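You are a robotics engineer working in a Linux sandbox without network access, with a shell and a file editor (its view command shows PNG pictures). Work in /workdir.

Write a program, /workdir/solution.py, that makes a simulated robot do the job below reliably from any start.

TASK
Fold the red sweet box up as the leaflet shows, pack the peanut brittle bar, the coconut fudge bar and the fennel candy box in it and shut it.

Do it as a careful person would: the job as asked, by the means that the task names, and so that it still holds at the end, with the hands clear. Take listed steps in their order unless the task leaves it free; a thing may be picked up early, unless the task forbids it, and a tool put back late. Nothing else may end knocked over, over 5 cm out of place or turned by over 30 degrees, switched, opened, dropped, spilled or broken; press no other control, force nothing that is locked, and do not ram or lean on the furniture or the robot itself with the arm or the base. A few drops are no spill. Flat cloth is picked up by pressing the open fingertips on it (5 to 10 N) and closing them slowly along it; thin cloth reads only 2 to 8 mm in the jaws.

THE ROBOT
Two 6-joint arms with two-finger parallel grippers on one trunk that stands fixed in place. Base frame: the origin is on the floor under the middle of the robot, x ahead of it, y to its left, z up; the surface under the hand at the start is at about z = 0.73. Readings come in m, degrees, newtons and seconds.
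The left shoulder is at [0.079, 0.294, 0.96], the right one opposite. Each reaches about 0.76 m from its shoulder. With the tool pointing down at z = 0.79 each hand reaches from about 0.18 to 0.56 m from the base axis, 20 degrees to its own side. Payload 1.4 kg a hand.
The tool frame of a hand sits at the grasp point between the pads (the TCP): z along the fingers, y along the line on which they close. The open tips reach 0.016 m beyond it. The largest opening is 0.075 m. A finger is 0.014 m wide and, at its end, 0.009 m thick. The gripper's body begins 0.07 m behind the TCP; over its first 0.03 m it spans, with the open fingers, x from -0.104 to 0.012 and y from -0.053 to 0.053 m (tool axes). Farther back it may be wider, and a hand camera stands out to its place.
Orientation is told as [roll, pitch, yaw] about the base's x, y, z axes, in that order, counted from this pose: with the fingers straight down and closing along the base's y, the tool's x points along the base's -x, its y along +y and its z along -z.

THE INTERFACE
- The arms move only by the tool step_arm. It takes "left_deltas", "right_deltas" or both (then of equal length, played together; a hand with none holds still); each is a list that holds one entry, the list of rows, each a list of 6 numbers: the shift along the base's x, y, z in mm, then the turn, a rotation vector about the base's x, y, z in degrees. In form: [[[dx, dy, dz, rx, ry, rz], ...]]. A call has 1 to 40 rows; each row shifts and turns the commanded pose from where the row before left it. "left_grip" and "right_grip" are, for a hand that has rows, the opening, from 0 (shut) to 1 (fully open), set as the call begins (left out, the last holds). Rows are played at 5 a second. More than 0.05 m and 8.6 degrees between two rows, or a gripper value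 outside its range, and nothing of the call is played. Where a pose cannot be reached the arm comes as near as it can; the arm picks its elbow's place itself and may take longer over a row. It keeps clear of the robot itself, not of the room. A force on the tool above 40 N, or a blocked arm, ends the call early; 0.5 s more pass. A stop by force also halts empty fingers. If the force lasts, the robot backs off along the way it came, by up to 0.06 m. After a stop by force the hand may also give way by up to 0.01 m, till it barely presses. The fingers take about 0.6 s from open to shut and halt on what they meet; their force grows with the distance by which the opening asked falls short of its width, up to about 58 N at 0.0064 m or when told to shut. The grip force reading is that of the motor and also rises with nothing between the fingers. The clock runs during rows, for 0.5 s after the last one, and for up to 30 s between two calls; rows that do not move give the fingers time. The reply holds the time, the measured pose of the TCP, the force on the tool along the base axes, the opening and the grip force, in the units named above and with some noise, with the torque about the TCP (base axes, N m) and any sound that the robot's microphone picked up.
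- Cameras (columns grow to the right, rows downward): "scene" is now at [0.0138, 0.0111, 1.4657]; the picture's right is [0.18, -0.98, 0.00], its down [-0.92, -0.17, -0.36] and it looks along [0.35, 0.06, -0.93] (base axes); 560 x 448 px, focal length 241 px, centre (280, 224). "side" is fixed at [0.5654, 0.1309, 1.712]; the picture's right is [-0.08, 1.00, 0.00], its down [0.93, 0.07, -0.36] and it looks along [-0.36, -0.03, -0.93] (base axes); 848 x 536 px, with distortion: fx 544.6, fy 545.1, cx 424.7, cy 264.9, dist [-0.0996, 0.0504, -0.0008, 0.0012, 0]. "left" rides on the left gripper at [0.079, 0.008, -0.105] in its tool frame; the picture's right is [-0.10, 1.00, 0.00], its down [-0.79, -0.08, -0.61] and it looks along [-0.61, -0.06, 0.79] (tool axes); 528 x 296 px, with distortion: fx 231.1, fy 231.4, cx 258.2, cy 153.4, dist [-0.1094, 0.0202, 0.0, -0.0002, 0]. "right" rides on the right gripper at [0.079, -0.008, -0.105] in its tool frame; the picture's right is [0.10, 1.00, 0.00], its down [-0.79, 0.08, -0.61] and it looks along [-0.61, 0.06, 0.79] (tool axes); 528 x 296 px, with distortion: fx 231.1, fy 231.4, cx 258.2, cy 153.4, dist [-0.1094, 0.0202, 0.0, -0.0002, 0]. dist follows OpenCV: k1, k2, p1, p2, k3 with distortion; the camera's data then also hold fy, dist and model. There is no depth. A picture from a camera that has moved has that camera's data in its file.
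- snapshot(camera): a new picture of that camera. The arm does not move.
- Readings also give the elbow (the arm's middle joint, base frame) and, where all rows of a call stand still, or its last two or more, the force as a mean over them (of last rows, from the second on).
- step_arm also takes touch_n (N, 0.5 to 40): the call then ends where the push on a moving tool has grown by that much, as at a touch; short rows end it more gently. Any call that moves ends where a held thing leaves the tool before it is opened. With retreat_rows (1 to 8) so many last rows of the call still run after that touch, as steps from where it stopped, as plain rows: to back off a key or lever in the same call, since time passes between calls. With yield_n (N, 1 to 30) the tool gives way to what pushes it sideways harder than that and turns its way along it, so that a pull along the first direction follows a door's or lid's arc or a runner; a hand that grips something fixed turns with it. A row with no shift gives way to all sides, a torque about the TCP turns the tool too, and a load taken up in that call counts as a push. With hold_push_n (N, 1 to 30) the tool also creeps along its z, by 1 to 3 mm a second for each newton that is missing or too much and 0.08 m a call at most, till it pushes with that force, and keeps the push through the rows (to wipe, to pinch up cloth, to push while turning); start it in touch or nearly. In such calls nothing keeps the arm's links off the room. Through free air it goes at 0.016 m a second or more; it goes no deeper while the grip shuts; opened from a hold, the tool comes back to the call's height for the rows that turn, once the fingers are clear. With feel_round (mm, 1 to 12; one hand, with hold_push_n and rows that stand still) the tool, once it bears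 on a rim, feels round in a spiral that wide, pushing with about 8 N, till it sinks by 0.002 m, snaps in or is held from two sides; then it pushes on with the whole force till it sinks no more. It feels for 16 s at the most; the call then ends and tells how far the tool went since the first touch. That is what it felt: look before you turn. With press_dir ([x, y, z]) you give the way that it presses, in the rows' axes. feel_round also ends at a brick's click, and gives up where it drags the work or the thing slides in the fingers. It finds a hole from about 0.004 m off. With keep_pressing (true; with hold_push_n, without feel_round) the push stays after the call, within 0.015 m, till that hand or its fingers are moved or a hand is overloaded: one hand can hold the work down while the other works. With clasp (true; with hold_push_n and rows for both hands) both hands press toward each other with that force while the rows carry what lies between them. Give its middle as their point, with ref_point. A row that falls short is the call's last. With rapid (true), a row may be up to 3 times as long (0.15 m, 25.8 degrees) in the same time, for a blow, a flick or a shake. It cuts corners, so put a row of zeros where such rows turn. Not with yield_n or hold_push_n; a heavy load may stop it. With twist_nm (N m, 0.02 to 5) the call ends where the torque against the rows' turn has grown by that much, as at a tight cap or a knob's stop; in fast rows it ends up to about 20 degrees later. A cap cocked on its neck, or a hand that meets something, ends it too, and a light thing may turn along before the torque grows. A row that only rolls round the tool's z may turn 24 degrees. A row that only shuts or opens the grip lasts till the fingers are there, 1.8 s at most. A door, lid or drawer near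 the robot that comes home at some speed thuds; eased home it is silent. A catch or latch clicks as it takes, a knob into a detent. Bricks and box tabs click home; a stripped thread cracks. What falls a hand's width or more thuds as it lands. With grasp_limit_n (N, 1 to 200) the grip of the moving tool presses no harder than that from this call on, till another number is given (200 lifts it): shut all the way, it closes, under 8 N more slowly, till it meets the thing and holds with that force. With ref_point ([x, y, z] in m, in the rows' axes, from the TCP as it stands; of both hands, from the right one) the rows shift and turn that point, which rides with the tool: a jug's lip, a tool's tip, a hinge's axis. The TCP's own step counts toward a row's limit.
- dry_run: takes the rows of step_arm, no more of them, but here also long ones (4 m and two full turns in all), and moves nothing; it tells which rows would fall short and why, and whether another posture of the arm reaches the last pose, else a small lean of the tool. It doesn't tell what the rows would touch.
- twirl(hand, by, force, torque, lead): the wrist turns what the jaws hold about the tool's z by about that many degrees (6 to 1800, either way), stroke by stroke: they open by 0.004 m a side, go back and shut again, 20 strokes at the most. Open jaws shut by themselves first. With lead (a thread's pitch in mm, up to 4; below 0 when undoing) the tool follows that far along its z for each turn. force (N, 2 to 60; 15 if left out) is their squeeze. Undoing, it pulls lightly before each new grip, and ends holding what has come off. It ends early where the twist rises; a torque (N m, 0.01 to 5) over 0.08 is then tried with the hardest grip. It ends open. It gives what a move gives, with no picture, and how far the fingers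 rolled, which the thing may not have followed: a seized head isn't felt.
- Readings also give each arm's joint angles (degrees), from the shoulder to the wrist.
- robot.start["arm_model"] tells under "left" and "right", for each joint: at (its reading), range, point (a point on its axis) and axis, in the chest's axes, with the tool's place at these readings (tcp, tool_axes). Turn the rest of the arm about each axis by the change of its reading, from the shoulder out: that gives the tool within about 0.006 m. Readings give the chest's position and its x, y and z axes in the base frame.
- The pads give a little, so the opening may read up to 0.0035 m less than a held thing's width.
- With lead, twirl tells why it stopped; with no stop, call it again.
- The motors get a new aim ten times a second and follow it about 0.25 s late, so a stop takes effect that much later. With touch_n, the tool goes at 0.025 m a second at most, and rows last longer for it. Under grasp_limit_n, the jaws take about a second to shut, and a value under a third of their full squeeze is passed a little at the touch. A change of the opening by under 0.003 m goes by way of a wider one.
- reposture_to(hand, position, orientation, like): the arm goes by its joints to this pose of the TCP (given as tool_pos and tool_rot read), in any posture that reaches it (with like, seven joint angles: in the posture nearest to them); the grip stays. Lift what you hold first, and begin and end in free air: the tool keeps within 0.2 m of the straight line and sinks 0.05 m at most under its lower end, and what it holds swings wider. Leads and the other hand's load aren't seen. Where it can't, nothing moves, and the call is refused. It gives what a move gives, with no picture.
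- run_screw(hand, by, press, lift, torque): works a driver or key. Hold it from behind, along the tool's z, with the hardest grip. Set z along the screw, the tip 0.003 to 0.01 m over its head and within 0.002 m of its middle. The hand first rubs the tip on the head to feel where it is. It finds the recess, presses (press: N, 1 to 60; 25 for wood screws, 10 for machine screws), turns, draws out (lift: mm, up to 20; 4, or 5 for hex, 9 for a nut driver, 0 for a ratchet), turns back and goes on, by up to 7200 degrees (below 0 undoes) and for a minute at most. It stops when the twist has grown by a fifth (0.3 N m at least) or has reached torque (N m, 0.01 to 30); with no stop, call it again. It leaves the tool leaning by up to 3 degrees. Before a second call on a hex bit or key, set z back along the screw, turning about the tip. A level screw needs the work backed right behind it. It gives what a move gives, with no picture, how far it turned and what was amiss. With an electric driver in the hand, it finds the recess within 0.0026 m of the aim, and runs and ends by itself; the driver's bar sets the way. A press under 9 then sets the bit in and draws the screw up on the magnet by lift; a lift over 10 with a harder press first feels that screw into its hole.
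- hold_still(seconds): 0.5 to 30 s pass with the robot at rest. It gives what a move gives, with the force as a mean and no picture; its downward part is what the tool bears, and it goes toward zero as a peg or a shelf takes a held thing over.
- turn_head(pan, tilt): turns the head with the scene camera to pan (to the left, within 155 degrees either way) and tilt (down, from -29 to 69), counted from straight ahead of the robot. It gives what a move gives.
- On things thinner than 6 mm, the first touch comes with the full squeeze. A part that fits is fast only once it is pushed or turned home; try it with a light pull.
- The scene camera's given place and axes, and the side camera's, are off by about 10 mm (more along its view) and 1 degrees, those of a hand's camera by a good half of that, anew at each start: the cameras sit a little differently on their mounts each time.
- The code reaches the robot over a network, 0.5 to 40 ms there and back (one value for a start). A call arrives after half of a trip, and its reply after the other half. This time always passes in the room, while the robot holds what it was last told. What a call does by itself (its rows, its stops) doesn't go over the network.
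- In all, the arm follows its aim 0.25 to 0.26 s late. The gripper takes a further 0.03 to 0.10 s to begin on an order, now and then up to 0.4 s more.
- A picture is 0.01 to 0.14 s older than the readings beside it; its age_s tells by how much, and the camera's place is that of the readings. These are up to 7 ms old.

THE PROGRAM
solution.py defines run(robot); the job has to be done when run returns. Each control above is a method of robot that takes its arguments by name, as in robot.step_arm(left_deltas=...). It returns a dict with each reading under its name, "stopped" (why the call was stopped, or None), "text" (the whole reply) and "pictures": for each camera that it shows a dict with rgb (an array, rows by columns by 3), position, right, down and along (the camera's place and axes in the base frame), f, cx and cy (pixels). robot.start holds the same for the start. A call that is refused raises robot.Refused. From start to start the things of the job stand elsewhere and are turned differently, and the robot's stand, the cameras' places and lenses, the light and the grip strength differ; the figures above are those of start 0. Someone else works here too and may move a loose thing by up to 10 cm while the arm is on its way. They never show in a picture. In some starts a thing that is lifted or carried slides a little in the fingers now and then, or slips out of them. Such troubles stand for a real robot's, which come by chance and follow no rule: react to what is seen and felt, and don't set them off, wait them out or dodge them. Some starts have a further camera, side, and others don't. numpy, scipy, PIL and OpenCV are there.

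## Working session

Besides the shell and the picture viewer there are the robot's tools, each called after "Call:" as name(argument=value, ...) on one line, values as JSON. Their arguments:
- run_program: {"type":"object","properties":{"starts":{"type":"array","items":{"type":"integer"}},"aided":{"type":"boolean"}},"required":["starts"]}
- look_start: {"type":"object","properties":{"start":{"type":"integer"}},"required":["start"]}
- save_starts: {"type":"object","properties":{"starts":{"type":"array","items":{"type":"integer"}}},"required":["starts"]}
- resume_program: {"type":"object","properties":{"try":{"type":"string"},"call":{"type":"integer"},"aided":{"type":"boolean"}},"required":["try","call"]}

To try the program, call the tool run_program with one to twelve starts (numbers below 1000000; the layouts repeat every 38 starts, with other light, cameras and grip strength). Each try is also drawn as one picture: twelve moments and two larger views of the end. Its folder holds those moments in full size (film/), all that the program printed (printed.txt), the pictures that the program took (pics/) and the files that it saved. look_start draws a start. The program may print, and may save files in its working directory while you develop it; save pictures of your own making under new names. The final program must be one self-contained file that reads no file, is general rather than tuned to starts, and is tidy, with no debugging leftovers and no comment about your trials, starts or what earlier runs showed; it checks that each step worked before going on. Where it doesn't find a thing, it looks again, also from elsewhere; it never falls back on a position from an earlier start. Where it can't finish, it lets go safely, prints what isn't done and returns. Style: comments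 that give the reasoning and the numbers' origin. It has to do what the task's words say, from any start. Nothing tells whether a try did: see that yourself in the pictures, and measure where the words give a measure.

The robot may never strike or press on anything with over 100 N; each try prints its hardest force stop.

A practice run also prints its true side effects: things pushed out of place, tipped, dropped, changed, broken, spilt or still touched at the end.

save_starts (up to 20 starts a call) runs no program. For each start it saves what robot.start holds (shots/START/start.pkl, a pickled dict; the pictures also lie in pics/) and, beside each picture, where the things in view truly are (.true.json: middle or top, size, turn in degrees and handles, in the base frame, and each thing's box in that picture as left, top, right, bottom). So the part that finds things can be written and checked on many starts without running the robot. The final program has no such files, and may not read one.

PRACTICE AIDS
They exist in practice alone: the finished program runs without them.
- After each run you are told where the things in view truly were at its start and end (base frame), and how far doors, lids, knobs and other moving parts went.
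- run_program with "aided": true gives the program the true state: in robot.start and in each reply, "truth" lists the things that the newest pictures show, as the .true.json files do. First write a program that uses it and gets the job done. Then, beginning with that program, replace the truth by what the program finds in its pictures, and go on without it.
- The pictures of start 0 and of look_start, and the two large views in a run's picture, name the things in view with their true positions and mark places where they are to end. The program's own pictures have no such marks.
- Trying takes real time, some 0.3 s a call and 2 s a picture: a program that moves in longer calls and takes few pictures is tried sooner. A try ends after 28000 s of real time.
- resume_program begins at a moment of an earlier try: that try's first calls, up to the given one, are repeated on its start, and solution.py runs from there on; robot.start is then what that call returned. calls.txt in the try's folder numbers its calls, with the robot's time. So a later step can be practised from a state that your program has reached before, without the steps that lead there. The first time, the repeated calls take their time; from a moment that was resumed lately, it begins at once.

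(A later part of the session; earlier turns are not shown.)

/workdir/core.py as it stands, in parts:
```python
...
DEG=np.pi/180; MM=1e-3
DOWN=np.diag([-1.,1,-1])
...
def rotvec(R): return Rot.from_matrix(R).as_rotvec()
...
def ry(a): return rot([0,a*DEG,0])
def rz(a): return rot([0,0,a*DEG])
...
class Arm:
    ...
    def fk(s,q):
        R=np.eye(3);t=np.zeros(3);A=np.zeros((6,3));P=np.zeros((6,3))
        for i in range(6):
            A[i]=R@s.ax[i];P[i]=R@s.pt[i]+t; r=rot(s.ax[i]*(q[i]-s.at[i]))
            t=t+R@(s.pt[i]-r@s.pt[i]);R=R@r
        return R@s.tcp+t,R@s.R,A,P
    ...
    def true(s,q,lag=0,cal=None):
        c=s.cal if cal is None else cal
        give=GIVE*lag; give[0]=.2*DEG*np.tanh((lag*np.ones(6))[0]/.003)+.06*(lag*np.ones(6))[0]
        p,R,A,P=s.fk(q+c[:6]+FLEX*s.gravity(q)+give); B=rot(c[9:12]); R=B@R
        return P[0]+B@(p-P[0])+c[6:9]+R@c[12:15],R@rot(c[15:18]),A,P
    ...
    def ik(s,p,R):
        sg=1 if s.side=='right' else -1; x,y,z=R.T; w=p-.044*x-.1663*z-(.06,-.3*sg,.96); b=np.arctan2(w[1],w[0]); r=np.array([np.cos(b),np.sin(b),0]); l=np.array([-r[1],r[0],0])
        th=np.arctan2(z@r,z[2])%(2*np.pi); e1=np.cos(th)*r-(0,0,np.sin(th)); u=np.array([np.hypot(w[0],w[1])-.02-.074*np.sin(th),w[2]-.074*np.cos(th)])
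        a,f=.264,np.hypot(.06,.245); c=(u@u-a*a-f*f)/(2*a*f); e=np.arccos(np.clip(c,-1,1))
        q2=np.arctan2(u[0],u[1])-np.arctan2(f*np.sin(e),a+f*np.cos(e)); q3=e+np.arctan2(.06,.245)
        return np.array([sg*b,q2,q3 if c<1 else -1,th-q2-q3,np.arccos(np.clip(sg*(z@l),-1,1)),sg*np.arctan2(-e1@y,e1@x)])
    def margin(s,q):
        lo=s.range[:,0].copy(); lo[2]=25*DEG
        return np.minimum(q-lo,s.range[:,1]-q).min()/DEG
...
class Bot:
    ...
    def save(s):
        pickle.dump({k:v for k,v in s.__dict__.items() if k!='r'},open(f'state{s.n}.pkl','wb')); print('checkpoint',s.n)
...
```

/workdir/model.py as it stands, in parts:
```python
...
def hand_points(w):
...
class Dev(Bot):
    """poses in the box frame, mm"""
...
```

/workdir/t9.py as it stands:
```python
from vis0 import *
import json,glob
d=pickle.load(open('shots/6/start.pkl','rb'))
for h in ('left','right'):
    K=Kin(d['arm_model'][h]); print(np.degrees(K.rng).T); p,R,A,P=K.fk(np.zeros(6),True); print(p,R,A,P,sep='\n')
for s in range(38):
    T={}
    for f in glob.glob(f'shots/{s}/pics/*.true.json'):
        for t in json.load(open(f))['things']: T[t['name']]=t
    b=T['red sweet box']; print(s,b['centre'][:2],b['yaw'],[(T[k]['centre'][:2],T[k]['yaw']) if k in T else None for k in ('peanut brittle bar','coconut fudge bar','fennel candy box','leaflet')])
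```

```bash
cd /workdir; cat solution.py; cat plan.py; cat t17.py; python3 t9.py
```

```text
import sys; sys.path.insert(0,'/workdir')
from model import *
@guard
def run(robot):
    b=Dev(robot); b.begin(3); h='right'
    ph=25; R=tool((-sin(ph),0,-cos(ph)),(0,-1,0)); A=(5,37.5,16); X=45
    b.swing(h,at((X,-128,30),rx(6)@R,A)); b.mv(h,at((X,-128,8),rx(6)@R,A),at((X,-128,2),rx(6)@R,A),step=.006)
    b.mv(h,at((X,-128,0),rx(6)@R,A),F=3,pt=A)
    b.mv(h,at((X,-128,0),rx(2.3)@R,A),F=13,pt=(5,-8,16))
    b.mv(h,grip=0,grasp_limit_n=8,wait=5); b.sh(h,'shut',A)
    def Bp(t,y=-53):
        w=b.arm[h].width*1000; return (5,-w/2-(9 if t>0 else 0),16)
    def pose(t,w,y=-53): return at((X,y+(9 if t>0 else 0),3),rx(-t)@R,(5,-w/2-(9 if t>0 else 0),16))
    def W(): return b.arm[h].width*1000
    def tilt(t0,t1,G,N=18,y=-55):
        b.mv(h,*[pose(u,W(),y) for u in np.linspace(t0,t1,4)[1:]],turn=5,F=N,pt=Bp(1),grip=0,grasp_limit_n=G); b.sh(h,f'tilt {t1}',Bp(-1))
    tilt(0,8,8); tilt(8,25,14); tilt(25,42,14,y=-59); b.hold(2)
    for k in range(2):
        b.mv(h,pose(42,75,-57),grip=75,F=10,pt=(5,-46,16),step=.004); b.sh(h,'open',Bp(-1))
        b.mv(h,pose(20,75,-57),pose(1,75,-57),turn=6); b.sh(h,'back',Bp(-1)); b.save()
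        b.mv(h,pose(1,62,-57),grip=0,grasp_limit_n=12,F=16,pt=(5,-30,16),wait=4); b.sh(h,'shut',Bp(-1))
        if k==0: tilt(0,20,14,y=-58); tilt(20,42,14,y=-58); b.hold(2)
    for i in range(4):
        b.mv(h,pose(-2,max(3,W()-15),-57),grip=0,grasp_limit_n=14,F=14,pt=(5,-W()/2,16),step=.003); b.sh(h,'close',Bp(-1))
    b.save(); b.snap('side')
from model import *
d=pickle.load(open('/workdir/shots/3/start.pkl','rb')); ARM={h:Arm(h,d) for h in ('left','right')}
def follow(h,poses,box):
    Rb=rz(box[2]-90); pb=np.array([box[0],box[1],TABLE]); a=ARM[h]
    Q=np.array([a.ik(pb+Rb@p*MM,Rb@R) for p,R in poses]); lo=a.range[:,0].copy(); lo[2]=25*DEG
    M=np.minimum(Q-lo,a.range[:,1]-Q).min(0)/DEG
    return f'{M.min():.0f}J{M.argmin()+1}',Q/DEG
def clear(p,R,w,ang,skip=()):
    P,L=hand_points(w); X=p+P@R.T; F=frames(ang); o={'table':X[L!='finger',2].min()}
    for n in PANELS:
        if n not in skip: o[n]=panel_dist(X,n,F).min()
    k=min(o,key=o.get); return k,round(float(o[k]))
from plan import *
for box in ((.414,-.085,-4),):
    print(box)
    for ph in (0,15,30,40):
      for X in (35,70):
        R=tool((-sin(ph),0,-cos(ph)),(0,-1,0)); p0=at((X,-52,3),R,(0,-37.5,16))
        st=lambda T:[turned(p0,(0,-52,3),(-t,0,0)) for t in range(0,T+1,5)]
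        pin=lambda a,b=0:turned(on('front',{'front':a},(X,-81,1.5),(-sin(ph),cos(ph),0),(0,0,-1)),(0,59,1.5),(-b,0,0))
        print(' pitch',ph,'straddle',[follow('right',st(T),box)[0] for T in (35,45,55)],'pinch',follow('right',[pin(a) for a in (68,90)],box)[0])
[[-148.  -88.    2.  -88.    2. -118.]
 [ 173.  118.  175.   88.  178.  118.]]
[0.0641 0.1337 1.543 ]
[[ 1.      0.0001  0.0001]
 [ 0.0001 -0.     -1.    ]
 [-0.0001  1.     -0.    ]]
[[ 0.      0.     -1.    ]
 [-0.0001  1.      0.    ]
 [-0.0001  1.      0.    ]
 [-0.0001  1.     -0.    ]
 [-1.     -0.0001  0.0001]
 [-0.0001  1.      0.0001]]
[[ 0.06    0.3     0.9191]
 [ 0.08    0.2999  0.96  ]
 [ 0.08    0.3     1.224 ]
 [ 0.02    0.3     1.469 ]
 [-0.0195  0.3001  1.543 ]
 [ 0.0201  0.2647  1.543 ]]
[[-148.  -88.    2.  -88.    2. -118.]
 [ 173.  118.  175.   88.  178.  118.]]
[ 0.0639 -0.1337  1.543 ]
[[ 1.      0.0001 -0.0001]
 [ 0.0001  0.      1.    ]
 [ 0.0001 -1.      0.    ]]
[[ 0.      0.      1.    ]
 [-0.0001  1.      0.    ]
 [-0.0001  1.      0.    ]
 [-0.0001  1.      0.    ]
 [ 1.      0.0001  0.    ]
 [-0.0001  1.      0.    ]]
[[ 0.06   -0.3     0.9191]
 [ 0.08   -0.3     0.96  ]
 [ 0.0799 -0.3     1.224 ]
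 [ 0.0199 -0.2999  1.469 ]
 [-0.0196 -0.3     1.543 ]
 [ 0.0199 -0.2647  1.543 ]]
0 [0.247, -0.122] -100.0 [([0.206, 0.163], -84.0), ([0.42, 0.113], -56.0), ([0.379, 0.225], -71.0), ([0.583, 0.267], -88.0)]
1 [0.456, -0.069] -76.0 [([0.261, 0.199], -105.0), ([0.339, 0.389], -101.0), ([0.439, 0.285], -140.0), None]
2 [0.505, -0.052] 159.0 [([0.349, 0.366], -34.0), ([0.272, 0.193], -114.0), ([0.436, 0.214], -57.0), None]
3 [0.414, -0.085] -94.0 [([0.222, 0.152], 72.0), ([0.377, 0.342], -89.0), ([0.375, 0.215], -135.0), None]
4 [0.403, -0.138] -89.0 [([0.308, 0.374], -29.0), ([0.289, 0.129], -121.0), ([0.478, 0.231], 145.0), ([0.653, 0.242], -88.0)]
5 [0.512, -0.105] 142.0 [([0.492, 0.216], -2.0), ([0.337, 0.238], -100.0), ([0.318, 0.126], 65.0), None]
6 [0.402, -0.125] -92.0 [([0.309, 0.16], -101.0), ([0.414, 0.204], -159.0), ([0.538, 0.208], 126.0), None]
7 [0.343, -0.135] -91.0 [([0.203, 0.191], -147.0), ([0.346, 0.244], 168.0), ([0.417, 0.146], 170.0), None]
8 [0.321, -0.199] -71.0 [([0.262, 0.305], -120.0), ([0.265, 0.11], -81.0), ([0.393, 0.089], -32.0), ([0.632, 0.225], -93.0)]
9 [0.312, -0.024] -103.0 [([0.349, 0.37], -179.0), ([0.375, 0.249], 128.0), ([0.477, 0.155], 179.0), None]
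10 [0.431, -0.156] -144.0 [([0.542, 0.28], 39.0), ([0.462, 0.151], 154.0), ([0.372, 0.057], -1.0), None]
11 [0.453, -0.064] -142.0 [([0.55, 0.183], -80.0), ([0.39, 0.297], 84.0), ([0.354, 0.189], 141.0), None]
12 [0.436, 0.049] -121.0 [([0.407, 0.45], 22.0), ([0.398, 0.278], 0.0), ([0.527, 0.331], 124.0), None]
13 [0.435, -0.162] -104.0 [([0.354, 0.42], 77.0), ([0.488, 0.166], 13.0), ([0.345, 0.15], 67.0), None]
14 [0.41, -0.115] -84.0 [([0.358, 0.211], 171.0), ([0.449, 0.366], 180.0), ([0.485, 0.216], 179.0), None]
15 [0.394, -0.178] -111.0 [([0.336, 0.118], -60.0), ([0.312, 0.346], -136.0), ([0.424, 0.242], 156.0), None]
16 [0.456, 0.156] -46.0 [([0.291, 0.381], -171.0), ([0.228, 0.497], 135.0), ([0.454, 0.404], -91.0), ([0.451, 0.634], -47.0)]
17 [0.245, -0.218] -114.0 [([0.264, 0.109], 169.0), ([0.261, 0.292], -45.0), ([0.369, 0.167], -100.0), ([0.594, 0.259], -91.0)]
18 [0.356, -0.171] -120.0 [([0.268, 0.302], -105.0), ([0.267, 0.169], 51.0), ([0.382, 0.156], 67.0), ([0.57, 0.258], -96.0)]
19 [0.317, -0.093] -103.0 [([0.324, 0.267], 98.0), ([0.315, 0.374], 20.0), ([0.46, 0.127], 134.0), ([0.631, 0.262], -95.0)]
20 [0.444, -0.146] -87.0 [([0.378, 0.353], 159.0), ([0.24, 0.274], 48.0), ([0.28, 0.082], 91.0), ([0.639, 0.305], -90.0)]
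21 [0.3, -0.134] -103.0 [([0.227, 0.296], -37.0), ([0.391, 0.133], 146.0), ([0.354, 0.319], 103.0), None]
22 [0.444, 0.16] -60.0 [([0.255, 0.281], 128.0), ([0.234, 0.476], 177.0), ([0.427, 0.433], -23.0), ([0.475, 0.637], -44.0)]
23 [0.423, -0.038] 140.0 [([0.302, 0.228], 75.0), ([0.418, 0.206], -140.0), ([0.541, 0.126], 113.0), None]
24 [0.355, -0.199] -99.0 [([0.247, 0.108], 180.0), ([0.408, 0.137], -114.0), ([0.3, 0.302], -102.0), None]
25 [0.342, -0.135] -98.0 [([0.292, 0.246], 41.0), ([0.424, 0.168], -54.0), ([0.529, 0.174], 152.0), ([0.689, 0.255], -90.0)]
26 [0.446, -0.172] -117.0 [([0.496, 0.246], 90.0), ([0.623, 0.054], -163.0), ([0.385, 0.083], 30.0), None]
27 [0.411, -0.138] -109.0 [([0.473, 0.325], -18.0), ([0.377, 0.281], -87.0), ([0.525, 0.228], -170.0), None]
28 [0.311, -0.212] 145.0 [([0.482, 0.038], 17.0), ([0.561, 0.132], 156.0), ([0.566, -0.027], 131.0), None]
29 [0.422, -0.118] -94.0 [([0.376, 0.279], -89.0), ([0.517, 0.198], -96.0), ([0.589, 0.071], 132.0), None]
30 [0.321, -0.125] -105.0 [([0.39, 0.217], 142.0), ([0.514, 0.274], -136.0), ([0.498, 0.118], 114.0), None]
31 [0.321, -0.17] -142.0 [([0.554, -0.147], 176.0), ([0.441, 0.083], 27.0), ([0.644, 0.014], -79.0), None]
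32 [0.33, -0.122] -118.0 [([0.329, 0.147], 38.0), ([0.455, 0.272], -111.0), ([0.442, 0.161], 31.0), None]
33 [0.365, -0.169] -90.0 [([0.238, 0.175], 135.0), ([0.355, 0.248], 115.0), ([0.454, 0.126], -75.0), None]
34 [0.357, -0.248] -130.0 [([0.554, 0.152], 41.0), ([0.472, 0.006], 157.0), ([0.643, 0.044], 167.0), None]
35 [0.249, -0.147] -88.0 [([0.268, 0.307], 127.0), ([0.386, 0.229], 60.0), ([0.346, 0.09], -142.0), None]
36 [0.453, -0.186] -111.0 [([0.4, 0.227], 3.0), ([0.508, 0.149], -158.0), ([0.574, 0.288], 82.0), None]
37 [0.399, -0.08] -84.0 [([0.466, 0.299], -151.0), ([0.385, 0.192], 8.0), ([0.536, 0.144], 111.0), None]
```

View /workdir/start0/pics/000_side.png

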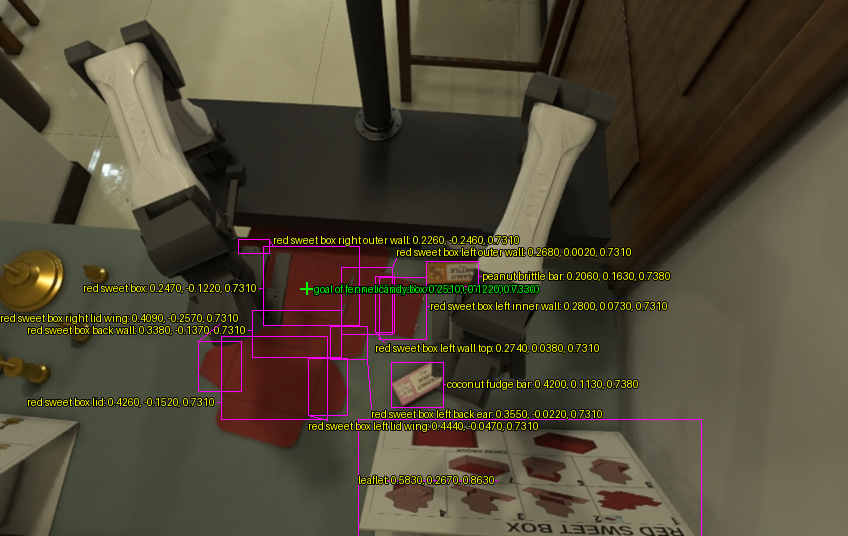

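```bash
cd /workdir; ls runs; ls runs/027_start3 runs/027_start3/film; ls v | head -80; python3 - <<'E'
import pickle
d=pickle.load(open('shots/3/start.pkl','rb'))
print(d.keys())
import json,glob
f=glob.glob('shots/3/pics/*side*.true.json')+glob.glob('shots/3/pics/*scene*.true.json')
print(f)
t=json.load(open(f[-1]))
for x in (t if isinstance(t,list) else t['things']): print(json.dumps(x)[:260])
E
```

```text
003_start0
004_start6
005_start6
006_start6
007_start6
008_start6
009_start14
009_start3
009_start6
010_start6
011_start6
012_start6
013_start6
014_start6
015_start3
016_start3
017_start3
018_start3
019_start3
020_start3
021_start3
022_start3
023_start3
024_start3
025_start3
026_start3
027_start3
runs/027_start3:
calls.txt
film
film.png
p023_side.png
pics
printed.txt
shot023_side.pkl
solution.py
state11.pkl
state17.pkl
state22.pkl

runs/027_start3/film:
00_0s.png
01_6s.png
02_6s.png
03_13s.png
04_19s.png
05_19s.png
06_25s.png
07_25s.png
08_32s.png
09_38s.png
10_38s.png
11_43s.png
a.png
avg.npy
b.png
cal.pkl
cal18.pkl
fits.pkl
m0.png
m1.png
s0.png
s1.png
dict_keys(['stopped', 'text', 'clock', 'left_tool_pos', 'left_tool_rot', 'left_force', 'left_torque', 'left_gripper_width', 'left_finger_force', 'left_joint angles', 'left_elbow', 'right_tool_pos', 'right_tool_rot', 'right_force', 'right_torque', 'right_gripper_width', 'right_finger_force', 'right_joint angles', 'right_elbow', 'chest position', 'chest axes', 'pictures', 'arm_model'])
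['shots/3/pics/000_side.true.json', 'shots/3/pics/000_scene.true.json']
{"name": "red sweet box", "centre": [0.414, -0.085, 0.731], "size": [0.186, 0.118, 0.003], "yaw": -94.0, "tilt": 0, "foot_top_z": [0.73, 0.733], "box": [212, 251, 317, 358]}
{"name": "peanut brittle bar", "centre": [0.222, 0.152, 0.738], "size": [0.105, 0.042, 0.016], "yaw": 72.0, "tilt": 0, "foot_top_z": [0.73, 0.746], "box": [255, 161, 261, 179]}
{"name": "red sweet box inside", "top": [0.418, -0.085, 0.733], "size": [0.142, 0.091], "yaw": -94.0}
{"name": "coconut fudge bar", "centre": [0.377, 0.342, 0.738], "size": [0.09, 0.044, 0.017], "yaw": -89.0, "tilt": 0, "foot_top_z": [0.73, 0.747], "box": [323, 129, 355, 164]}
{"name": "fennel candy box", "centre": [0.375, 0.215, 0.739], "size": [0.07, 0.046, 0.018], "yaw": -135.0, "tilt": 0, "foot_top_z": [0.73, 0.748], "box": [298, 170, 334, 196]}
{"name": "red sweet box front wall", "centre": [0.323, -0.079, 0.731], "moves": "turns", "axis": [0.07, 1.0, 0.0], "pivot": [0.355, -0.081, 0.731], "now": 0.0, "shut_open": [90.0, 0.0], "box": [185, 238, 266, 324]}
{"name": "red sweet box right front ear", "centre": [0.316, -0.195, 0.731], "handles": [[0.318, -0.216, 0.731]], "moves": "turns", "axis": [-1.0, 0.07, 0.0], "pivot": [0.315, -0.168, 0.731], "now": -0.0, "shut_open": [90.0, 0.0], "box": [175, 307, 212, 346]}
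{"name": "red sweet box left front ear", "centre": [0.332, 0.037, 0.731], "handles": [[0.337, 0.058, 0.731]], "moves": "turns", "axis": [1.0, -0.07, 0.0], "pivot": [0.328, 0.011, 0.731], "now": -0.0, "shut_open": [90.0, 0.0], "box": [240, 224, 277, 251]}
{"name": "red sweet box right outer wall", "centre": [0.405, -0.211, 0.731], "moves": "turns", "axis": [-1.0, 0.07, 0.0], "pivot": [0.407, -0.178, 0.731], "now": -0.0, "shut_open": [90.0, 0.0], "box": [190, 325, 266, 390]}
{"name": "red sweet box left outer wall", "centre": [0.422, 0.041, 0.731], "moves": "turns", "axis": [1.0, -0.07, 0.0], "pivot": [0.42, 0.008, 0.731], "now": -0.0, "shut_open": [90.0, 0.0], "box": [267, 228, 334, 279]}
{"name": "red sweet box right wall top", "centre": [0.403, -0.246, 0.731], "moves": "turns", "axis": [-1.0, 0.07, 0.0], "pivot": [0.403, -0.243, 0.731], "now": 0.0, "shut_open": [90.0, 0.0], "box": [190, 355, 244, 392]}
{"name": "red sweet box back wall", "centre": [0.505, -0.091, 0.731], "moves": "turns", "axis": [-0.07, -1.0, 0.0], "pivot": [0.473, -0.089, 0.731], "now": -0.0, "shut_open": [90.0, 0.0], "box": [267, 280, 346, 376]}
{"name": "red sweet box left wall top", "centre": [0.425, 0.077, 0.731], "moves": "turns", "axis": [1.0, -0.07, 0.0], "pivot": [0.425, 0.073, 0.731], "now": 0.0, "shut_open": [90.0, 0.0], "box": [285, 227, 333, 253]}
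{"name": "red sweet box right inner wall", "centre": [0.4, -0.282, 0.731], "handles": [[0.398, -0.306, 0.731]], "moves": "turns", "axis": [-1.0, 0.07, 0.0], "pivot": [0.402, -0.25, 0.731], "now": 0.0, "shut_open": [90.0, 0.0], "box": [168, 358, 242, 425]}
{"name": "red sweet box right back ear", "centre": [0.496, -0.207, 0.731], "handles": [[0.49, -0.227, 0.731]], "moves": "turns", "axis": [-1.0, 0.07, 0.0], "pivot": [0.5, -0.181, 0.731], "now": 0.0, "shut_open": [90.0, 0.0], "box": [253, 358, 297, 398]}
{"name": "red sweet box left back ear", "centre": [0.512, 0.025, 0.731], "handles": [[0.509, 0.046, 0.731]], "moves": "turns", "axis": [1.0, -0.07, 0.0], "pivot": [0.512, -0.002, 0.731], "now": 0.0, "shut_open": [90.0, 0.0], "box": [318, 261, 351, 295]}
```

```bash
cd /workdir; grep -h -i "fall short" runs/*/printed.txt | head -5 | cut -c1-600; cat runs/027_start3/calls.txt | head -12 | cut -c1-150
cat > solution.py <<'E'
import sys; sys.path.insert(0,'/workdir')
from model import *
import re
def run(robot):
    b=Dev(robot); rng=np.random.default_rng(int(robot.start['right_tool_pos'][0]*1e4)); A=b.arm; out=[]
    def rndR(mx):
        az=rng.uniform(0,360); return rz(az)@ry(rng.uniform(0,mx))@rz(rng.uniform(0,360))@DOWN
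    def ok(h,p,R): return A[h].margin(A[h].ik(p,R))>4
    def rows(h,poses):
        p,R=A[h].nominal; o=[]
        for p1,R1 in poses: o.append(np.r_[(p1-p)/MM,rotvec(R1@R.T)/DEG].tolist()); p,R=p1,R1
        return o
    def lead(h,p,R):
        q0=A[h].q; q1=A[h].ik(p,R); return [A[h].fk(q0+(q1-q0)*t)[:2] for t in (.25,.5,.75)]+[(p,R)]
    def ask(ways):
        r=robot.dry_run(**{h+'_deltas':[rows(h,w)] for h,w in ways.items()})
        return {k:v for k,v in r.items() if 'short' in k}
    t0=time.time()
    for i in range(330):
        two=i%3>0
        while True:
            Rr=rndR(60); Rl=rndR(60)
            if two:
                pl=np.array([rng.uniform(.33,.45),rng.uniform(0,.12),.76]); d=rz(rng.uniform(-50,50))@np.array([0,-1.,0]); e=pl+rng.uniform(-1,1,3)*(.04,0,0)+(0,0,rng.uniform(0,.1))
                P=[e+d*x for x in np.linspace(.36,.01,36)]
                if not ok('left',pl,Rl): continue
            else:
                e=np.array([.1,rng.uniform(-.45,.08),rng.uniform(.74,.92)]); P=[e+(x,0,0) for x in np.linspace(.3,0,36)]
            m=[ok('right',p,Rr) for p in P]; k=(m+[False]).index(False)
            if k>=24: break
        W={'right':lead('right',P[0],Rr)+[(p,Rr) for p in P[:k]]}
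        if two: W['left']=lead('left',pl,Rl)+[(pl,Rl)]*k
        else: W['left']=lead('left',np.array([.3,.45,.9]),DOWN)+[(np.array([.3,.45,.9]),DOWN)]*k
        a=ask(W)
        if i<3: print(a)
        out.append((two,W,a))
    pickle.dump(out,open('dry.pkl','wb')); print(time.time()-t0)
E
```

```text
{'stopped': None, 'text': 'right hand would fall short: row 4, 5 (row 4: the arm would meet the other arm; short by 0.069 m and 0.0 degrees; no clear posture reaches the last pose from here)', 'right hand would fall short': 'row 4, 5 (row 4: the arm would meet the other arm; short by 0.069 m and 0.0 degrees; no clear posture reaches the last pose from here)', 'truth': [{'name': 'red sweet box', 'centre': [0.443, -0.074, 0.732], 'size': [0.186, 0.118, 0.003], 'yaw': -94.0, 'tilt': 0, 'foot_top_z': [0.73, 0.733]}, {'name': 'peanut brittle bar', 'centre': [0.222, 0.152, 0.738], 'size': [0.105, 0.
1 4.5 s step_arm
2 6.1 s step_arm
3 6.8 s step_arm
4 7.8 s step_arm
5 9.6 s step_arm
6 10.9 s step_arm
7 13.2 s step_arm
8 15.0 s step_arm
9 17.5 s hold_still
10 18.5 s step_arm
11 20.9 s step_arm
12 22.4 s step_arm
```

Call:
run_program(starts=[3], aided=true)

```text
start 3: the program ran to its end; ended at 25 s after 330 calls; force stops 0; side effects: none; picture: runs/028_start3/film.png
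truly, at the start (base frame, m): red sweet box middle [0.414, -0.085, 0.731], turned -94.0 degrees; peanut brittle bar middle [0.222, 0.152, 0.738], turned 72.0 degrees; red sweet box inside top [0.418, -0.085, 0.733], turned -94.0 degrees; coconut fudge bar middle [0.377, 0.342, 0.738], turned -89.0 degrees; fennel candy box middle [0.375, 0.215, 0.739], turned -135.0 degrees; red sweet box front wall middle [0.323, -0.079, 0.731], turned to 0.0 degrees (shut 90.0, open 0.0); red sweet box right front ear middle [0.316, -0.195, 0.731], turned to -0.0 degrees (shut 90.0, open 0.0); red sweet box left front ear middle [0.332, 0.037, 0.731], turned to -0.0 degrees (shut 90.0, open 0.0); red sweet box right outer wall middle [0.405, -0.211, 0.731], turned to -0.0 degrees (shut 90.0, open 0.0); red sweet box left outer wall middle [0.422, 0.041, 0.731], turned to -0.0 degrees (shut 90.0, open 0.0); red sweet box right wall top middle [0.403, -0.246, 0.731], turned to 0.0 degrees (shut 90.0, open 0.0); red sweet box back wall middle [0.505, -0.091, 0.731], turned to -0.0 degrees (shut 90.0, open 0.0); red sweet box left wall top middle [0.425, 0.077, 0.731], turned to 0.0 degrees (shut 90.0, open 0.0); red sweet box right inner wall middle [0.4, -0.282, 0.731], turned to 0.0 degrees (shut 90.0, open 0.0); red sweet box right back ear middle [0.496, -0.207, 0.731], turned to 0.0 degrees (shut 90.0, open 0.0); red sweet box left back ear middle [0.512, 0.025, 0.731], turned to 0.0 degrees (shut 90.0, open 0.0)
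truly, at the end (base frame, m): red sweet box middle [0.414, -0.085, 0.731], turned -94.0 degrees; peanut brittle bar middle [0.222, 0.152, 0.738], turned 72.0 degrees; red sweet box inside top [0.418, -0.085, 0.733], turned -94.0 degrees; coconut fudge bar middle [0.377, 0.342, 0.738], turned -89.0 degrees; fennel candy box middle [0.375, 0.215, 0.739], turned -135.0 degrees; red sweet box front wall middle [0.323, -0.079, 0.731], turned to 0.0 degrees (shut 90.0, open 0.0); red sweet box right front ear middle [0.316, -0.195, 0.731], turned to -0.0 degrees (shut 90.0, open 0.0); red sweet box left front ear middle [0.332, 0.037, 0.731], turned to -0.0 degrees (shut 90.0, open 0.0); red sweet box right outer wall middle [0.405, -0.211, 0.731], turned to -0.0 degrees (shut 90.0, open 0.0); red sweet box left outer wall middle [0.422, 0.041, 0.731], turned to -0.0 degrees (shut 90.0, open 0.0); red sweet box right wall top middle [0.403, -0.246, 0.731], turned to 0.0 degrees (shut 90.0, open 0.0); red sweet box back wall middle [0.505, -0.091, 0.731], turned to -0.0 degrees (shut 90.0, open 0.0); red sweet box left wall top middle [0.425, 0.077, 0.731], turned to 0.0 degrees (shut 90.0, open 0.0); red sweet box right inner wall middle [0.4, -0.282, 0.731], turned to 0.0 degrees (shut 90.0, open 0.0); red sweet box right back ear middle [0.496, -0.207, 0.731], turned to 0.0 degrees (shut 90.0, open 0.0); red sweet box left back ear middle [0.512, 0.025, 0.731], turned to 0.0 degrees (shut 90.0, open 0.0)
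truly, parts that move: red sweet box front wall turns from 90 (shut) to 0 (open) degrees: 0 at the start, 0 to 0 on the way, 0 at the end; red sweet box right front ear turns from 90 (shut) to 0 (open) degrees: -0 at the start, -0 to -0 on the way, -0 at the end; red sweet box left front ear turns from 90 (shut) to 0 (open) degrees: -0 at the start, -0 to -0 on the way, -0 at the end; red sweet box right outer wall turns from 90 (shut) to 0 (open) degrees: -0 at the start, -0 to -0 on the way, -0 at the end; red sweet box left outer wall turns from 90 (shut) to 0 (open) degrees: -0 at the start, -0 to -0 on the way, -0 at the end; red sweet box right wall top turns from 90 (shut) to 0 (open) degrees: 0 at the start, 0 to 0 on the way, 0 at the end; red sweet box back wall turns from 90 (shut) to 0 (open) degrees: -0 at the start, -0 to -0 on the way, -0 at the end; red sweet box left wall top turns from 90 (shut) to 0 (open) degrees: 0 at the start, 0 to 0 on the way, 0 at the end
{'right hand would fall short': "row 20, 21, 22, 23, 24, 25, 26, 27, 28, 29, 30, 31, 32, 33, 34, 35, 36, 37, 38, 39, 40 (row 20: the arm would meet the robot's body; short by 0.003 m and 0.0 degrees; no clear posture reaches the last pose from here)"}
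{'right hand would fall short': "row 4, 5, 6, 29, 30, 31, 32, 33, 34, 35, 36, 37, 38, 39, 40 (row 4: the arm would meet the robot's body; short by 0.017 m and 7.0 degrees; another posture of the arm reaches the last pose)"}
{'right hand would fall short': 'row 20, 21, 22, 23, 24, 25, 26, 27, 28, 29, 30, 31, 32, 33 (row 20: the arm would meet the other arm; short by 0.005 m and 0.0 degrees; another posture of the arm reaches the last pose)'}
245.55697226524353
```

```bash
cd /workdir; cat > t19.py <<'E'
from plan import *
import re
from scipy.optimize import least_squares
D=pickle.load(open('runs/028_start3/dry.pkl','rb'))
S={'arm':[], 'body':[]}; free=[]
for two,W,a in D:
    if not a: free.append(W); continue
    if 'left hand would fall short' in a and 'right hand would fall short' not in a: continue
    t=a['right hand would fall short']; m=re.match(r'row ([\d, ]+) \(row (\d+): (.*?); short by ([\d.]+) m and ([\d.]+)',t)
    if not m: print(t[-200:]); continue
    k=int(m[2]); why=m[3]; s=float(m[4])
    if k<=5: continue
    p,R=W['right'][k-1]; p0=W['right'][k-2][0]; d=(p-p0)/np.linalg.norm(p-p0); pb=p-d*min(s,np.linalg.norm(p-p0))
    key='arm' if 'other arm' in why else 'body' if 'body' in why else None
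    if key is None: print(why); continue
    S[key].append(((pb,R),W['left'][-1],s,'left hand would fall short' in a))
print({k:len(v) for k,v in S.items()},len(free),np.percentile([x[2] for x in S['arm']],[0,25,50,75,100]),sum(x[3] for x in S['arm']))
pickle.dump((S,free),open('v/dry.pkl','wb'))
def segd(a,b,c,d):
    t=np.linspace(0,1,15)[:,None]; P=a+(b-a)*t; u=np.clip((P-c)@(d-c)/((d-c)@(d-c)+1e-12),0,1); return np.linalg.norm(P-c-u[:,None]*(d-c),axis=1).min()
for (p,R),(pl,Rl),s,_ in S['arm'][:25]:
    f=lambda x,z0,z1:segd(p+R@(x,0,z0),p+R@(x,0,z1),pl+Rl@(x,0,z0),pl+Rl@(x,0,z1))*1000
    P,L=hand_points(75); X=p*1000+P@R.T; Y=pl*1000+P@Rl.T; d=np.linalg.norm(X[:,None]-Y,axis=2); i,j=np.unravel_index(d.argmin(),d.shape)
    print(round(np.linalg.norm(p-pl)*1000),round(f(0,0,-.166)),round(f(-.044,-.07,-.166)),round(d.min()),L[i],L[j],s)
print()
for (p,R),_,s,_ in S['body'][:25]:
    P,L=hand_points(75); X=p*1000+P@R.T; q=ARM['right'].ik(p,R); _,_,A,PP=ARM['right'].fk(q); i=X[:,0].argmin()
    print(np.round(p*1000),np.round(X[i]),L[i],np.round((p+R@(-.044,0,-.1663))*1000),np.round(q/DEG))
E
python3 t19.py
```

```text
{'arm': 134, 'body': 107} 29 [0.   0.01 0.01 0.01 0.01] 1
236 174 137 47 body body 0.005
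60 38 85 4 finger body 0.009
136 91 152 6 finger cam 0.01
112 112 118 5 finger finger 0.006
171 171 185 13 cam body 0.008
241 222 135 20 body body 0.004
279 207 135 49 body body 0.013
106 105 102 3 finger finger 0.004
82 82 88 4 body body 0.004
123 81 125 3 finger cam 0.011
129 123 122 33 finger finger 0.006
308 222 144 54 body body 0.004
166 166 117 24 body body 0.01
218 209 176 67 finger body 0.005
208 192 154 36 finger body 0.012
152 148 168 9 cam body 0.011
186 151 161 57 finger body 0.007
256 206 135 58 body body 0.012
260 188 160 69 finger body 0.006
131 114 204 13 finger cam 0.006
142 136 148 3 body cam 0.006
104 102 142 8 cam body 0.011
47 47 105 2 finger finger 0.007
255 201 143 38 body body 0.011
167 157 135 41 body body 0.006

[ 274. -305.  781.] [ 172. -190.  867.] body [ 210. -181.  882.] [ 38.  26. 152.  13. 128. -82.]
[ 237. -311.  843.] [ 155. -340.  897.] finger [ 205. -322. 1012.] [ -9. -24. 155.  42.  99. 104.]
[ 109. -431.  895.] [  -1. -459. 1007.] cam [ 148. -409. 1061.] [-51. -29. 145.  62.  91. -77.]
[ 220. -423.  838.] [ 162. -418.  891.] finger [ 226. -418. 1009.] [-35.  -9. 146.  32. 102.  37.]
[ 149. -404.  902.] [  18. -458. 1011.] body [  52. -453. 1035.] [-93. -19. 147.  61.  65.  37.]
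[ 227. -163.  770.] [ 172. -171.  811.] finger [ 238. -235.  926.] [ 20.  10. 155.  14.  80. 104.]
[ 214. -236.  851.] [ 156. -180.  913.] finger [ 219. -205. 1020.] [ 31. -12. 145.  47.  85. -63.]
[237. -20. 786.] [174. -35. 832.] finger [220. -22. 957.] [ 60.  22. 126.  15.  88. -25.]
[ 197. -251.  775.] [ 152. -173.  906.] cam [ 298. -250.  914.] [ 12.  28. 134.  45.  95.  53.]
[ 260. -209.  904.] [ 105. -238.  922.] cam [ 184. -177. 1055.] [ 45. -28. 148.  31. 120.   9.]
[177.  60. 799.] [ 74.   9. 909.] cam [234.  -4. 948.] [ 59.  27. 120.  16.  75.  68.]
[ 314. -346.  771.] [ 162. -327.  812.] cam [ 239. -459.  876.] [-42.  30. 148. -11.  38.  10.]
[ 226. -102.  799.] [164.  -9. 912.] cam [ 244. -143.  965.] [ 40.  10. 140.  30.  90. 107.]
[ 235. -227.  865.] [  77. -233.  883.] cam [ 164. -210. 1021.] [ 41. -35. 160.  28. 119.  37.]
[ 226. -111.  741.] [ 163. -203.  854.] cam [245. -70. 907.] [ 51.  30. 129.  22.  90. -15.]
[241.  -4. 807.] [170.   2. 880.] finger [249.   2. 978.] [ 58.  28. 109.  40.  75. -70.]
[295.  42. 781.] [153.  -7. 834.] cam [234. 100. 931.] [ 67.  48.  88.  40. 124.  20.]
[ 194. -314.  784.] [  82. -328.  896.] cam [ 233. -288.  950.] [  4.  -0. 157.  23.  94. -17.]
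[313.  -0. 741.] [156. -15. 764.] cam [249.  -9. 901.] [ 57.  35. 125.  -7. 116.  37.]
[220.  41. 753.] [148. 133. 861.] cam [268.  34. 918.] [ 58.  46.  96.  50.  89. 110.]
[ 131. -155.  920.] [   8.  -72. 1008.] body [  40.  -58. 1028.] [ 95.   9. 125.  74. 116. -13.]
[ 224. -309.  848.] [ 161. -246.  899.] finger [ 224. -248. 1009.] [ 18. -12. 148.  48.  95. -80.]
[172. -81. 870.] [ 13. -76. 877.] cam [  93.  -24. 1012.] [ 83.  15. 121.  63. 134.  92.]
[ 208. -326.  860.] [ 142. -389.  989.] cam [ 253. -270. 1016.] [  9.  -6. 142.  52.  96. -46.]
[ 297. -135.  789.] [168. -64. 894.] body [204. -61. 914.] [ 59.  28. 130.  31. 118. -97.]
```

```bash
cd /workdir; cat > t20.py <<'E'
from plan import *
from scipy.optimize import least_squares
S,free=pickle.load(open('v/dry.pkl','rb'))
def prep(h,p,R):
    q=ARM[h].ik(p,R); _,_,A,P=ARM[h].fk(q); return p*1000,R,P*1000,A
AA=[(prep('right',*a),prep('left',*b)) for a,b,_,l in S['arm'] if not l]; BB=[prep('right',*a) for a,_,_,l in S['body'] if not l]
def pack(L): return [np.array([x[i] for x in L]) for i in range(4)]
R_,L_,B_=pack([a for a,b in AA]),pack([b for a,b in AA]),pack(BB)
def spheres(H,x):
    p,R,P,A=H; c=[];r=[]
    caps=x[:24].reshape(-1,4)
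    for i in range(0,6,2):
        for t in np.linspace(0,1,5):
            k=caps[i]*(1-t)+caps[i+1]*t; c.append(p+R@k[:3]); r.append(k[3])
    for k in x[24:32].reshape(-1,4):
        for sg in (1,-1): c.append(p+R@(k[:3]*(1,sg,1))); r.append(k[3])
    w=p+R@np.array([-44,0,-166.3]); c.append(w); r.append(x[32]); c.append(P[:,3]); r.append(x[33])
    for t in np.linspace(0,1,5): c.append(P[:,2]*t+P[:,3]*(1-t)); r.append(x[34])
    return np.stack(c,1),np.array(r)
def res(x):
    a,r=spheres(R_,x); b,_=spheres(L_,x); d=(np.linalg.norm(a[:,:,None]-b[:,None],axis=3)-r[:,None]-r).min((1,2))
    c,_=spheres(B_,x); lo=np.array([-200,-x[38],x[36]]); hi=np.array([x[35],x[38],x[37]]); e=np.maximum(lo-c,c-hi); e=(np.linalg.norm(np.maximum(e,0),axis=2)+np.minimum(e.max(2),0)-r).min(1)
    return np.r_[d,e,(x-x0)*.03]
x0=np.array([0,0,0,20,-20,0,-60,40, -45,0,-90,60,-45,0,-160,50, -45,-40,-90,30,-45,40,-90,30, 0,40,0,15, -45,50,-90,30, 50,50,40, 130,830,920,380.])
best=None; rng=np.random.default_rng(0)
for k in range(10):
    s=least_squares(res,x0+rng.normal(0,8 if k else 0,len(x0)),loss='soft_l1',f_scale=3,max_nfev=60)
    if best is None or s.cost<best.cost: best=s
x=best.x; print(np.round(x[:32].reshape(-1,4)),np.round(x[32:])); r=res(x); n=len(AA); print(np.percentile(r[:n],[2,10,50,90,98]),np.percentile(r[n:n+len(BB)],[2,10,50,90,98]))
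np.save('v/keep.npy',x)
E
time python3 t20.py
```

```text
[[  49.    9.   38.   -6.]
 [  95.  -14. -124.   -3.]
 [ -90.  -28.  -58.    1.]
 [ -43.   14. -159.   38.]
 [ -14.  -54.  -67.   22.]
 [-106.   16.  -90.   12.]
 [ -25.   42.  -11.   16.]
 [ -66.   93.  -76.    3.]] [ 69.  56.  35. 169. 842. 874. 417.]
[-23.8  -13.31   0.14  15.16  31.88] [-26.89 -10.63   0.    13.16  17.41]
real	3m23.596s
user	3m22.884s
sys	0m48.329s
```

```bash
cd /workdir; cat runs/027_start3/printed.txt | cut -c1-200; cat runs/018_start3/printed.txt | cut -c1-220 | tail -30; cat runs/018_start3/calls.txt | tail -30 | tr '\n' ';'
cat > solution.py <<'E'
import sys; sys.path.insert(0,'/workdir')
from model import *
def run(robot):
    def ang(r): return [(t['name'][14:],t['now']) for t in r['truth'] if abs(t.get('now',0))>1], r['right_gripper_width'], r['right_finger_force'], r['right_force']
    print(ang(robot.start))
    for t in (5,10,15,30,30): print(t,ang(robot.hold_still(seconds=t)))
    print('open',ang(robot.step_arm(right_deltas=[[[0]*6]*5],right_grip=1)))
    for t in (2,10,30): print(t,ang(robot.hold_still(seconds=t)))
E
```

```text
5 10s shut r [  45 -128    1] err [0 0 1] [-1  0  0] F [ 1 -3 17] w67.3/11  | box [ 0 -1  2] -0.2 0
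6 11s tilt 8 r [ 45 -57   3] err [ 0 -2 -2] [-1  0  1] F [ 1 -2 23] w67.0/9 front=12 | box [ 0 -1  1] -0.2 0
7 13s tilt 25 r [ 46 -60   4] err [ 1 -4 -4] [-2  0  0] F [ 1 -2 18] w61.9/9 front=30 | box [ 0 -1  1] -0.2 0
8 15s tilt 42 r [ 46 -63   6] err [ 1 -5 -4] [-1  0  0] F [ 0 -3 18] w57.3/11 front=45 | box [ 0 -1  1] -0.2 0
10 18s open r [ 46 -64   7] err [ 1 -9 -2] [-2  0 -1] F [1 6 6] w74.7/0 front=20 | box [ 0 -1  2] -0.2 0
11 21s back r [ 46 -65   4] err [ 1 -8  1] [-2  0  0] F [ 1  1 13] w75.1/0 front=11 | box [ 0 -1  5] 0.0 4
checkpoint 11
12 22s shut r [ 46 -68   2] err [ 1 -6 -1] [-2  0  0] F [ 2 -3 24] w52.1/0 front=9 outerR=2 | box [-1 -3  8] 0.2 7
13 25s tilt 20 r [ 48 -77   5] err [  3   5 -10] [-1  0 -1] F [-2  4 13] w0.1/14 front=13 | box [  0 -12   2] -0.0 1
14 27s tilt 42 r [ 47 -76   6] err [  2 -21  -3] [-5 -1 -1] F [ 0 -4 16] w0.1/14 front=14 | box [  0 -12   2] -0.0 0
16 32s open r [ 48 -76   6] err [  3 -21  -3] [-5 -1 -1] F [-1  4  6] w74.1/0 front=14 | box [  0 -12   2] -0.0 0
17 35s back r [ 47 -78   3] err [  2 -21   0] [-5  0  0] F [ 1 -1 18] w74.6/0 front=10 outerR=2 outerL=1 | box [  0 -12  11] -0.0 9
checkpoint 17
18 38s shut r [ 47 -80   2] err [ 2 -2 -1] [-2  0 -1] F [ 0  1 20] w19.8/0 front=9 outerR=2 outerL=1 | box [  0 -13  11] 0.5 9
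19 41s close r [ 47 -82   3] err [  2 -23   0] [-6  0 -1] F [ 2 -4 22] w0.0/1 front=9 back=-1 outerR=2 outerL=1 | box [  0 -15  10] 0.4 9
20 42s close r [ 47 -82   3] err [  2 -24   0] [-6  0 -1] F [ 1 -4 23] w0.0/1 front=9 back=-1 outerR=2 outerL=1 | box [  0 -15  10] 0.4 9
21 42s close r [ 47 -82   3] err [  2 -24   0] [-6  0 -1] F [ 1 -4 23] w0.0/1 front=9 back=-1 outerR=2 outerL=1 | box [  0 -15  10] 0.7 9
22 43s close r [ 47 -82   3] err [  2 -24   0] [-6  0 -1] F [ 2 -5 22] w0.0/1 front=9 back=-1 outerR=2 outerL=1 | box [  0 -15  10] 0.7 9
checkpoint 22
8 16 r at [139.2 -87.6  25. ] err [ 3.3 -1.7 25.2] [-1.9 -1.2 -0.6] F [ 3. -1. 17.] w 69.5 rfe=27 box [0.414, -0.089, 0.732] -94.0 0
9 24 r at [133.1 -87.1  34.8] err [ 3.8 -1.7 25.9] [-1.6 -1.9 -0.2] F [ 1. -2. 15.] w 66.6 rfe=39 box [0.414, -0.089, 0.732] -94.0 0
10 30 r at [130.4 -87.   38.5] err [11.2 -2.6 25.3] [-1.9 -4.5  1.5] F [ 2. -1. 13.] w 54.3 rfe=44 box [0.414, -0.089, 0.732] -94.0 0
11  r at [101.6 -88.6  41.3] err [19.1 -3.3 11.3] [-1.8 -5.4  1.4] F [ 5. -1.  1.] w 45.1 rfe=46 box [0.414, -0.089, 0.732] -94.0 0
12  r at [ 97.  -86.5  42.8] err [14.5 -1.2 12.9] [-1.  -4.2  1.1] F [2. 2. 2.] w 74.5 rfe=21 box [0.414, -0.089, 0.732] -94.0 0
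13  r at [122.8 -87.1  26.2] err [ 0.1 -1.9 -1.2] [-0.3 -0.1  0.3] F [ 0. -2.  3.] w 74.3 rfe=21 box [0.414, -0.089, 0.732] -94.0 0
14  r at [122.8 -87.1  26.2] err [ 0.1 -1.9 -1.2] [-0.3 -0.1  0.3] F [ 0. -2.  3.] w 74.3 rfe=21 box [0.414, -0.089, 0.732] -94.0 0
checkpoint 14
15  r at [140.  -82.3   2.5] err [ 5.4  3.2 -1.4] [ 0.1 -1.4 -0.3] F [ 3. -3.  2.] w 74.7 rfe=20 box [0.414, -0.089, 0.732] -94.0 0
16 20 r at [138.1 -82.    9.4] err [ 4.5  3.2 -0.3] [ 0.5 -1.6 -0.1] F [ 2.  0. -2.] w 74.6 rfe=27 box [0.414, -0.089, 0.732] -94.0 0
17 35 r at [131.9 -81.9  19.1] err [ 4.3  3.2 -0.3] [ 0.6 -1.5 -0.1] F [ 2. -0. -1.] w 74.6 rfe=39 box [0.414, -0.089, 0.732] -94.0 0
18 50 r at [124.2 -81.9  27.1] err [5.5 3.2 0.1] [ 0.5 -1.4 -0.1] F [ 3.  1. -4.] w 74.6 rfe=50 box [0.414, -0.089, 0.732] -94.0 0
19 70 r at [103.1 -82.2  38. ] err [ 3.2  2.9 -0.5] [ 0.5 -1.3 -0. ] F [ 2. -1. -2.] w 74.6 rfe=75 box [0.414, -0.09, 0.732] -94.0 0
20 70 r at [127.  -86.   11.9] err [ 3.8 -0.7 -1.4] [-0.  -0.9  0.2] F [-1.  0.  2.] w 74.6 rfe=42 box [0.414, -0.09, 0.732] -94.0 0
21 90 r at [ 95.2 -86.4  39.4] err [ 5.8  0.  -1.5] [ 0.  -1.7 -0.1] F [ 3. -5.  1.] w 74.6 rfe=85 box [0.415, -0.09, 0.732] -94.0 0
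22 90 r at [120.8 -90.4  17.7] err [ 1.3 -1.9 -0.9] [-0.4 -0.5  0.1] F [-0. -0.  2.] w 74.4 rfe=50 box [0.415, -0.09, 0.732] -93.0 0
23 110 r at [ 76.8 -87.9  37.2] err [ 4.5  0.1 -1.9] [-0.3 -1.8 -0.4] F [ 2. -1.  1.] w 74.8 rfe=112 box [0.415, -0.09, 0.732] -93.0 0
24 110 r at [117.6 -90.7  20.2] err [ 1.2 -2.2 -3.4] [-0.4 -0.2  0.2] F [ 1. -3.  2.] w 74.8 rfe=56 box [0.415, -0.09, 0.732] -93.0 0
25 130 r at [ 65.5 -87.6  30.9] err [ 4.3  0.2 -1.9] [-0.4 -1.2 -0.3] F [ 2. -3.  0.] w 74.8 rfe=132 box [0.415, -0.09, 0.732] -93.0 0
26 130 r at [112.5 -88.8  26.6] err [-0.  -0.4 -1.6] [-0.1 -0.  -0. ] F [-2. -0.  1.] w 74.6 rfe=67 box [0.415, -0.09, 0.732] -93.0 0
27 150 r at [ 57.2 -87.   22.5] err [ 4.2  0.4 -1.2] [-0.4 -1.1  0.1] F [ 3. -1.  2.] w 74.6 rfe=150 box [0.415, -0.09, 0.732] -93.0 0
29 150 r at [106.9 -87.7  32. ] err [-0.2  0.4 -0.1] [0.1 0.1 0.1] F [-1. -3.  2.] w 74.6 rfe=78 box [0.415, -0.091, 0.732] -93.0 0
30 170 r at [ 50.9 -86.3  11.6] err [ 3.5  1.2 -0.8] [-0.3 -1.1 -0.3] F [ 3. -3.  2.] w 74.6 rfe=168 box [0.415, -0.091, 0.732] -93.0 0
31 170 r at [102.6 -87.9  34.9] err [ 0.5  0.3 -0.5] [-0.1 -0.  -0. ] F [-1.  2. -2.] w 74.6 rfe=89 box [0.415, -0.091, 0.732] -93.0 0
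32 185 r at [ 49.2 -86.    8.4] err [2.9 1.2 5. ] [-0.3 -0.9  0.1] F [ 2. -2.  7.] w 74.6 rfe=172 box [0.415, -0.091, 0.732] -93.0 0
33 185 r at [ 98.2 -86.7  37.4] err [0.1 1.5 0. ] [-0.2 -0.1  0. ] F [-2.  2. -1.] w 74.6 rfe=96 box [0.415, -0.091, 0.732] -93.0 0
34  r at [ 65.1 -86.2  60.7] err [ 0.4  1.3 -0. ] [-0.2 -0.1  0. ] F [-1.  2. -1.] w 74.6 rfe=96 box [0.415, -0.091, 0.732] -93.0 0
35  r at [ 65.2 -86.2  60.7] err [ 0.5  1.4 -0.1] [-0.2 -0.1 -0.1] F [-1.  2. -0.] w 74.6 rfe=96 box [0.415, -0.091, 0.732] -93.0 0
36  r at [ 65.5 -86.3  60.7] err [ 0.8  1.3 -0.1] [-0.3 -0.1 -0.1] F [-1.  2. -2.] w 74.6 rfe=96 box [0.415, -0.091, 0.732] -93.0 0
checkpoint 37
8 18.9 s step_arm;9 21.0 s step_arm;10 23.5 s step_arm;11 24.5 s step_arm;12 25.8 s step_arm;13 28.5 s step_arm;14 28.6 s snapshot;15 30.3 s step_arm;16 31.2 s step_arm;17 32.4 s step_arm;18 33.6 s step_arm;19 35.0 s step_arm;20 37.0 s step_arm;21 40.6 s step_arm;22 42.9 s step_arm;23 47.2 s step_arm;24 49.8 s step_arm;25 54.5 s step_arm;26 57.1 s step_arm;27 62.2 s step_arm;28 62.3 s snapshot;29 65.1 s step_arm;30 70.6 s step_arm;31 73.6 s step_arm;32 79.4 s step_arm;33 82.7 s step_arm;34 88.4 s step_arm;35 94.2 s step_arm;36 99.9 s step_arm;37 100.0 s snapshot;
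```

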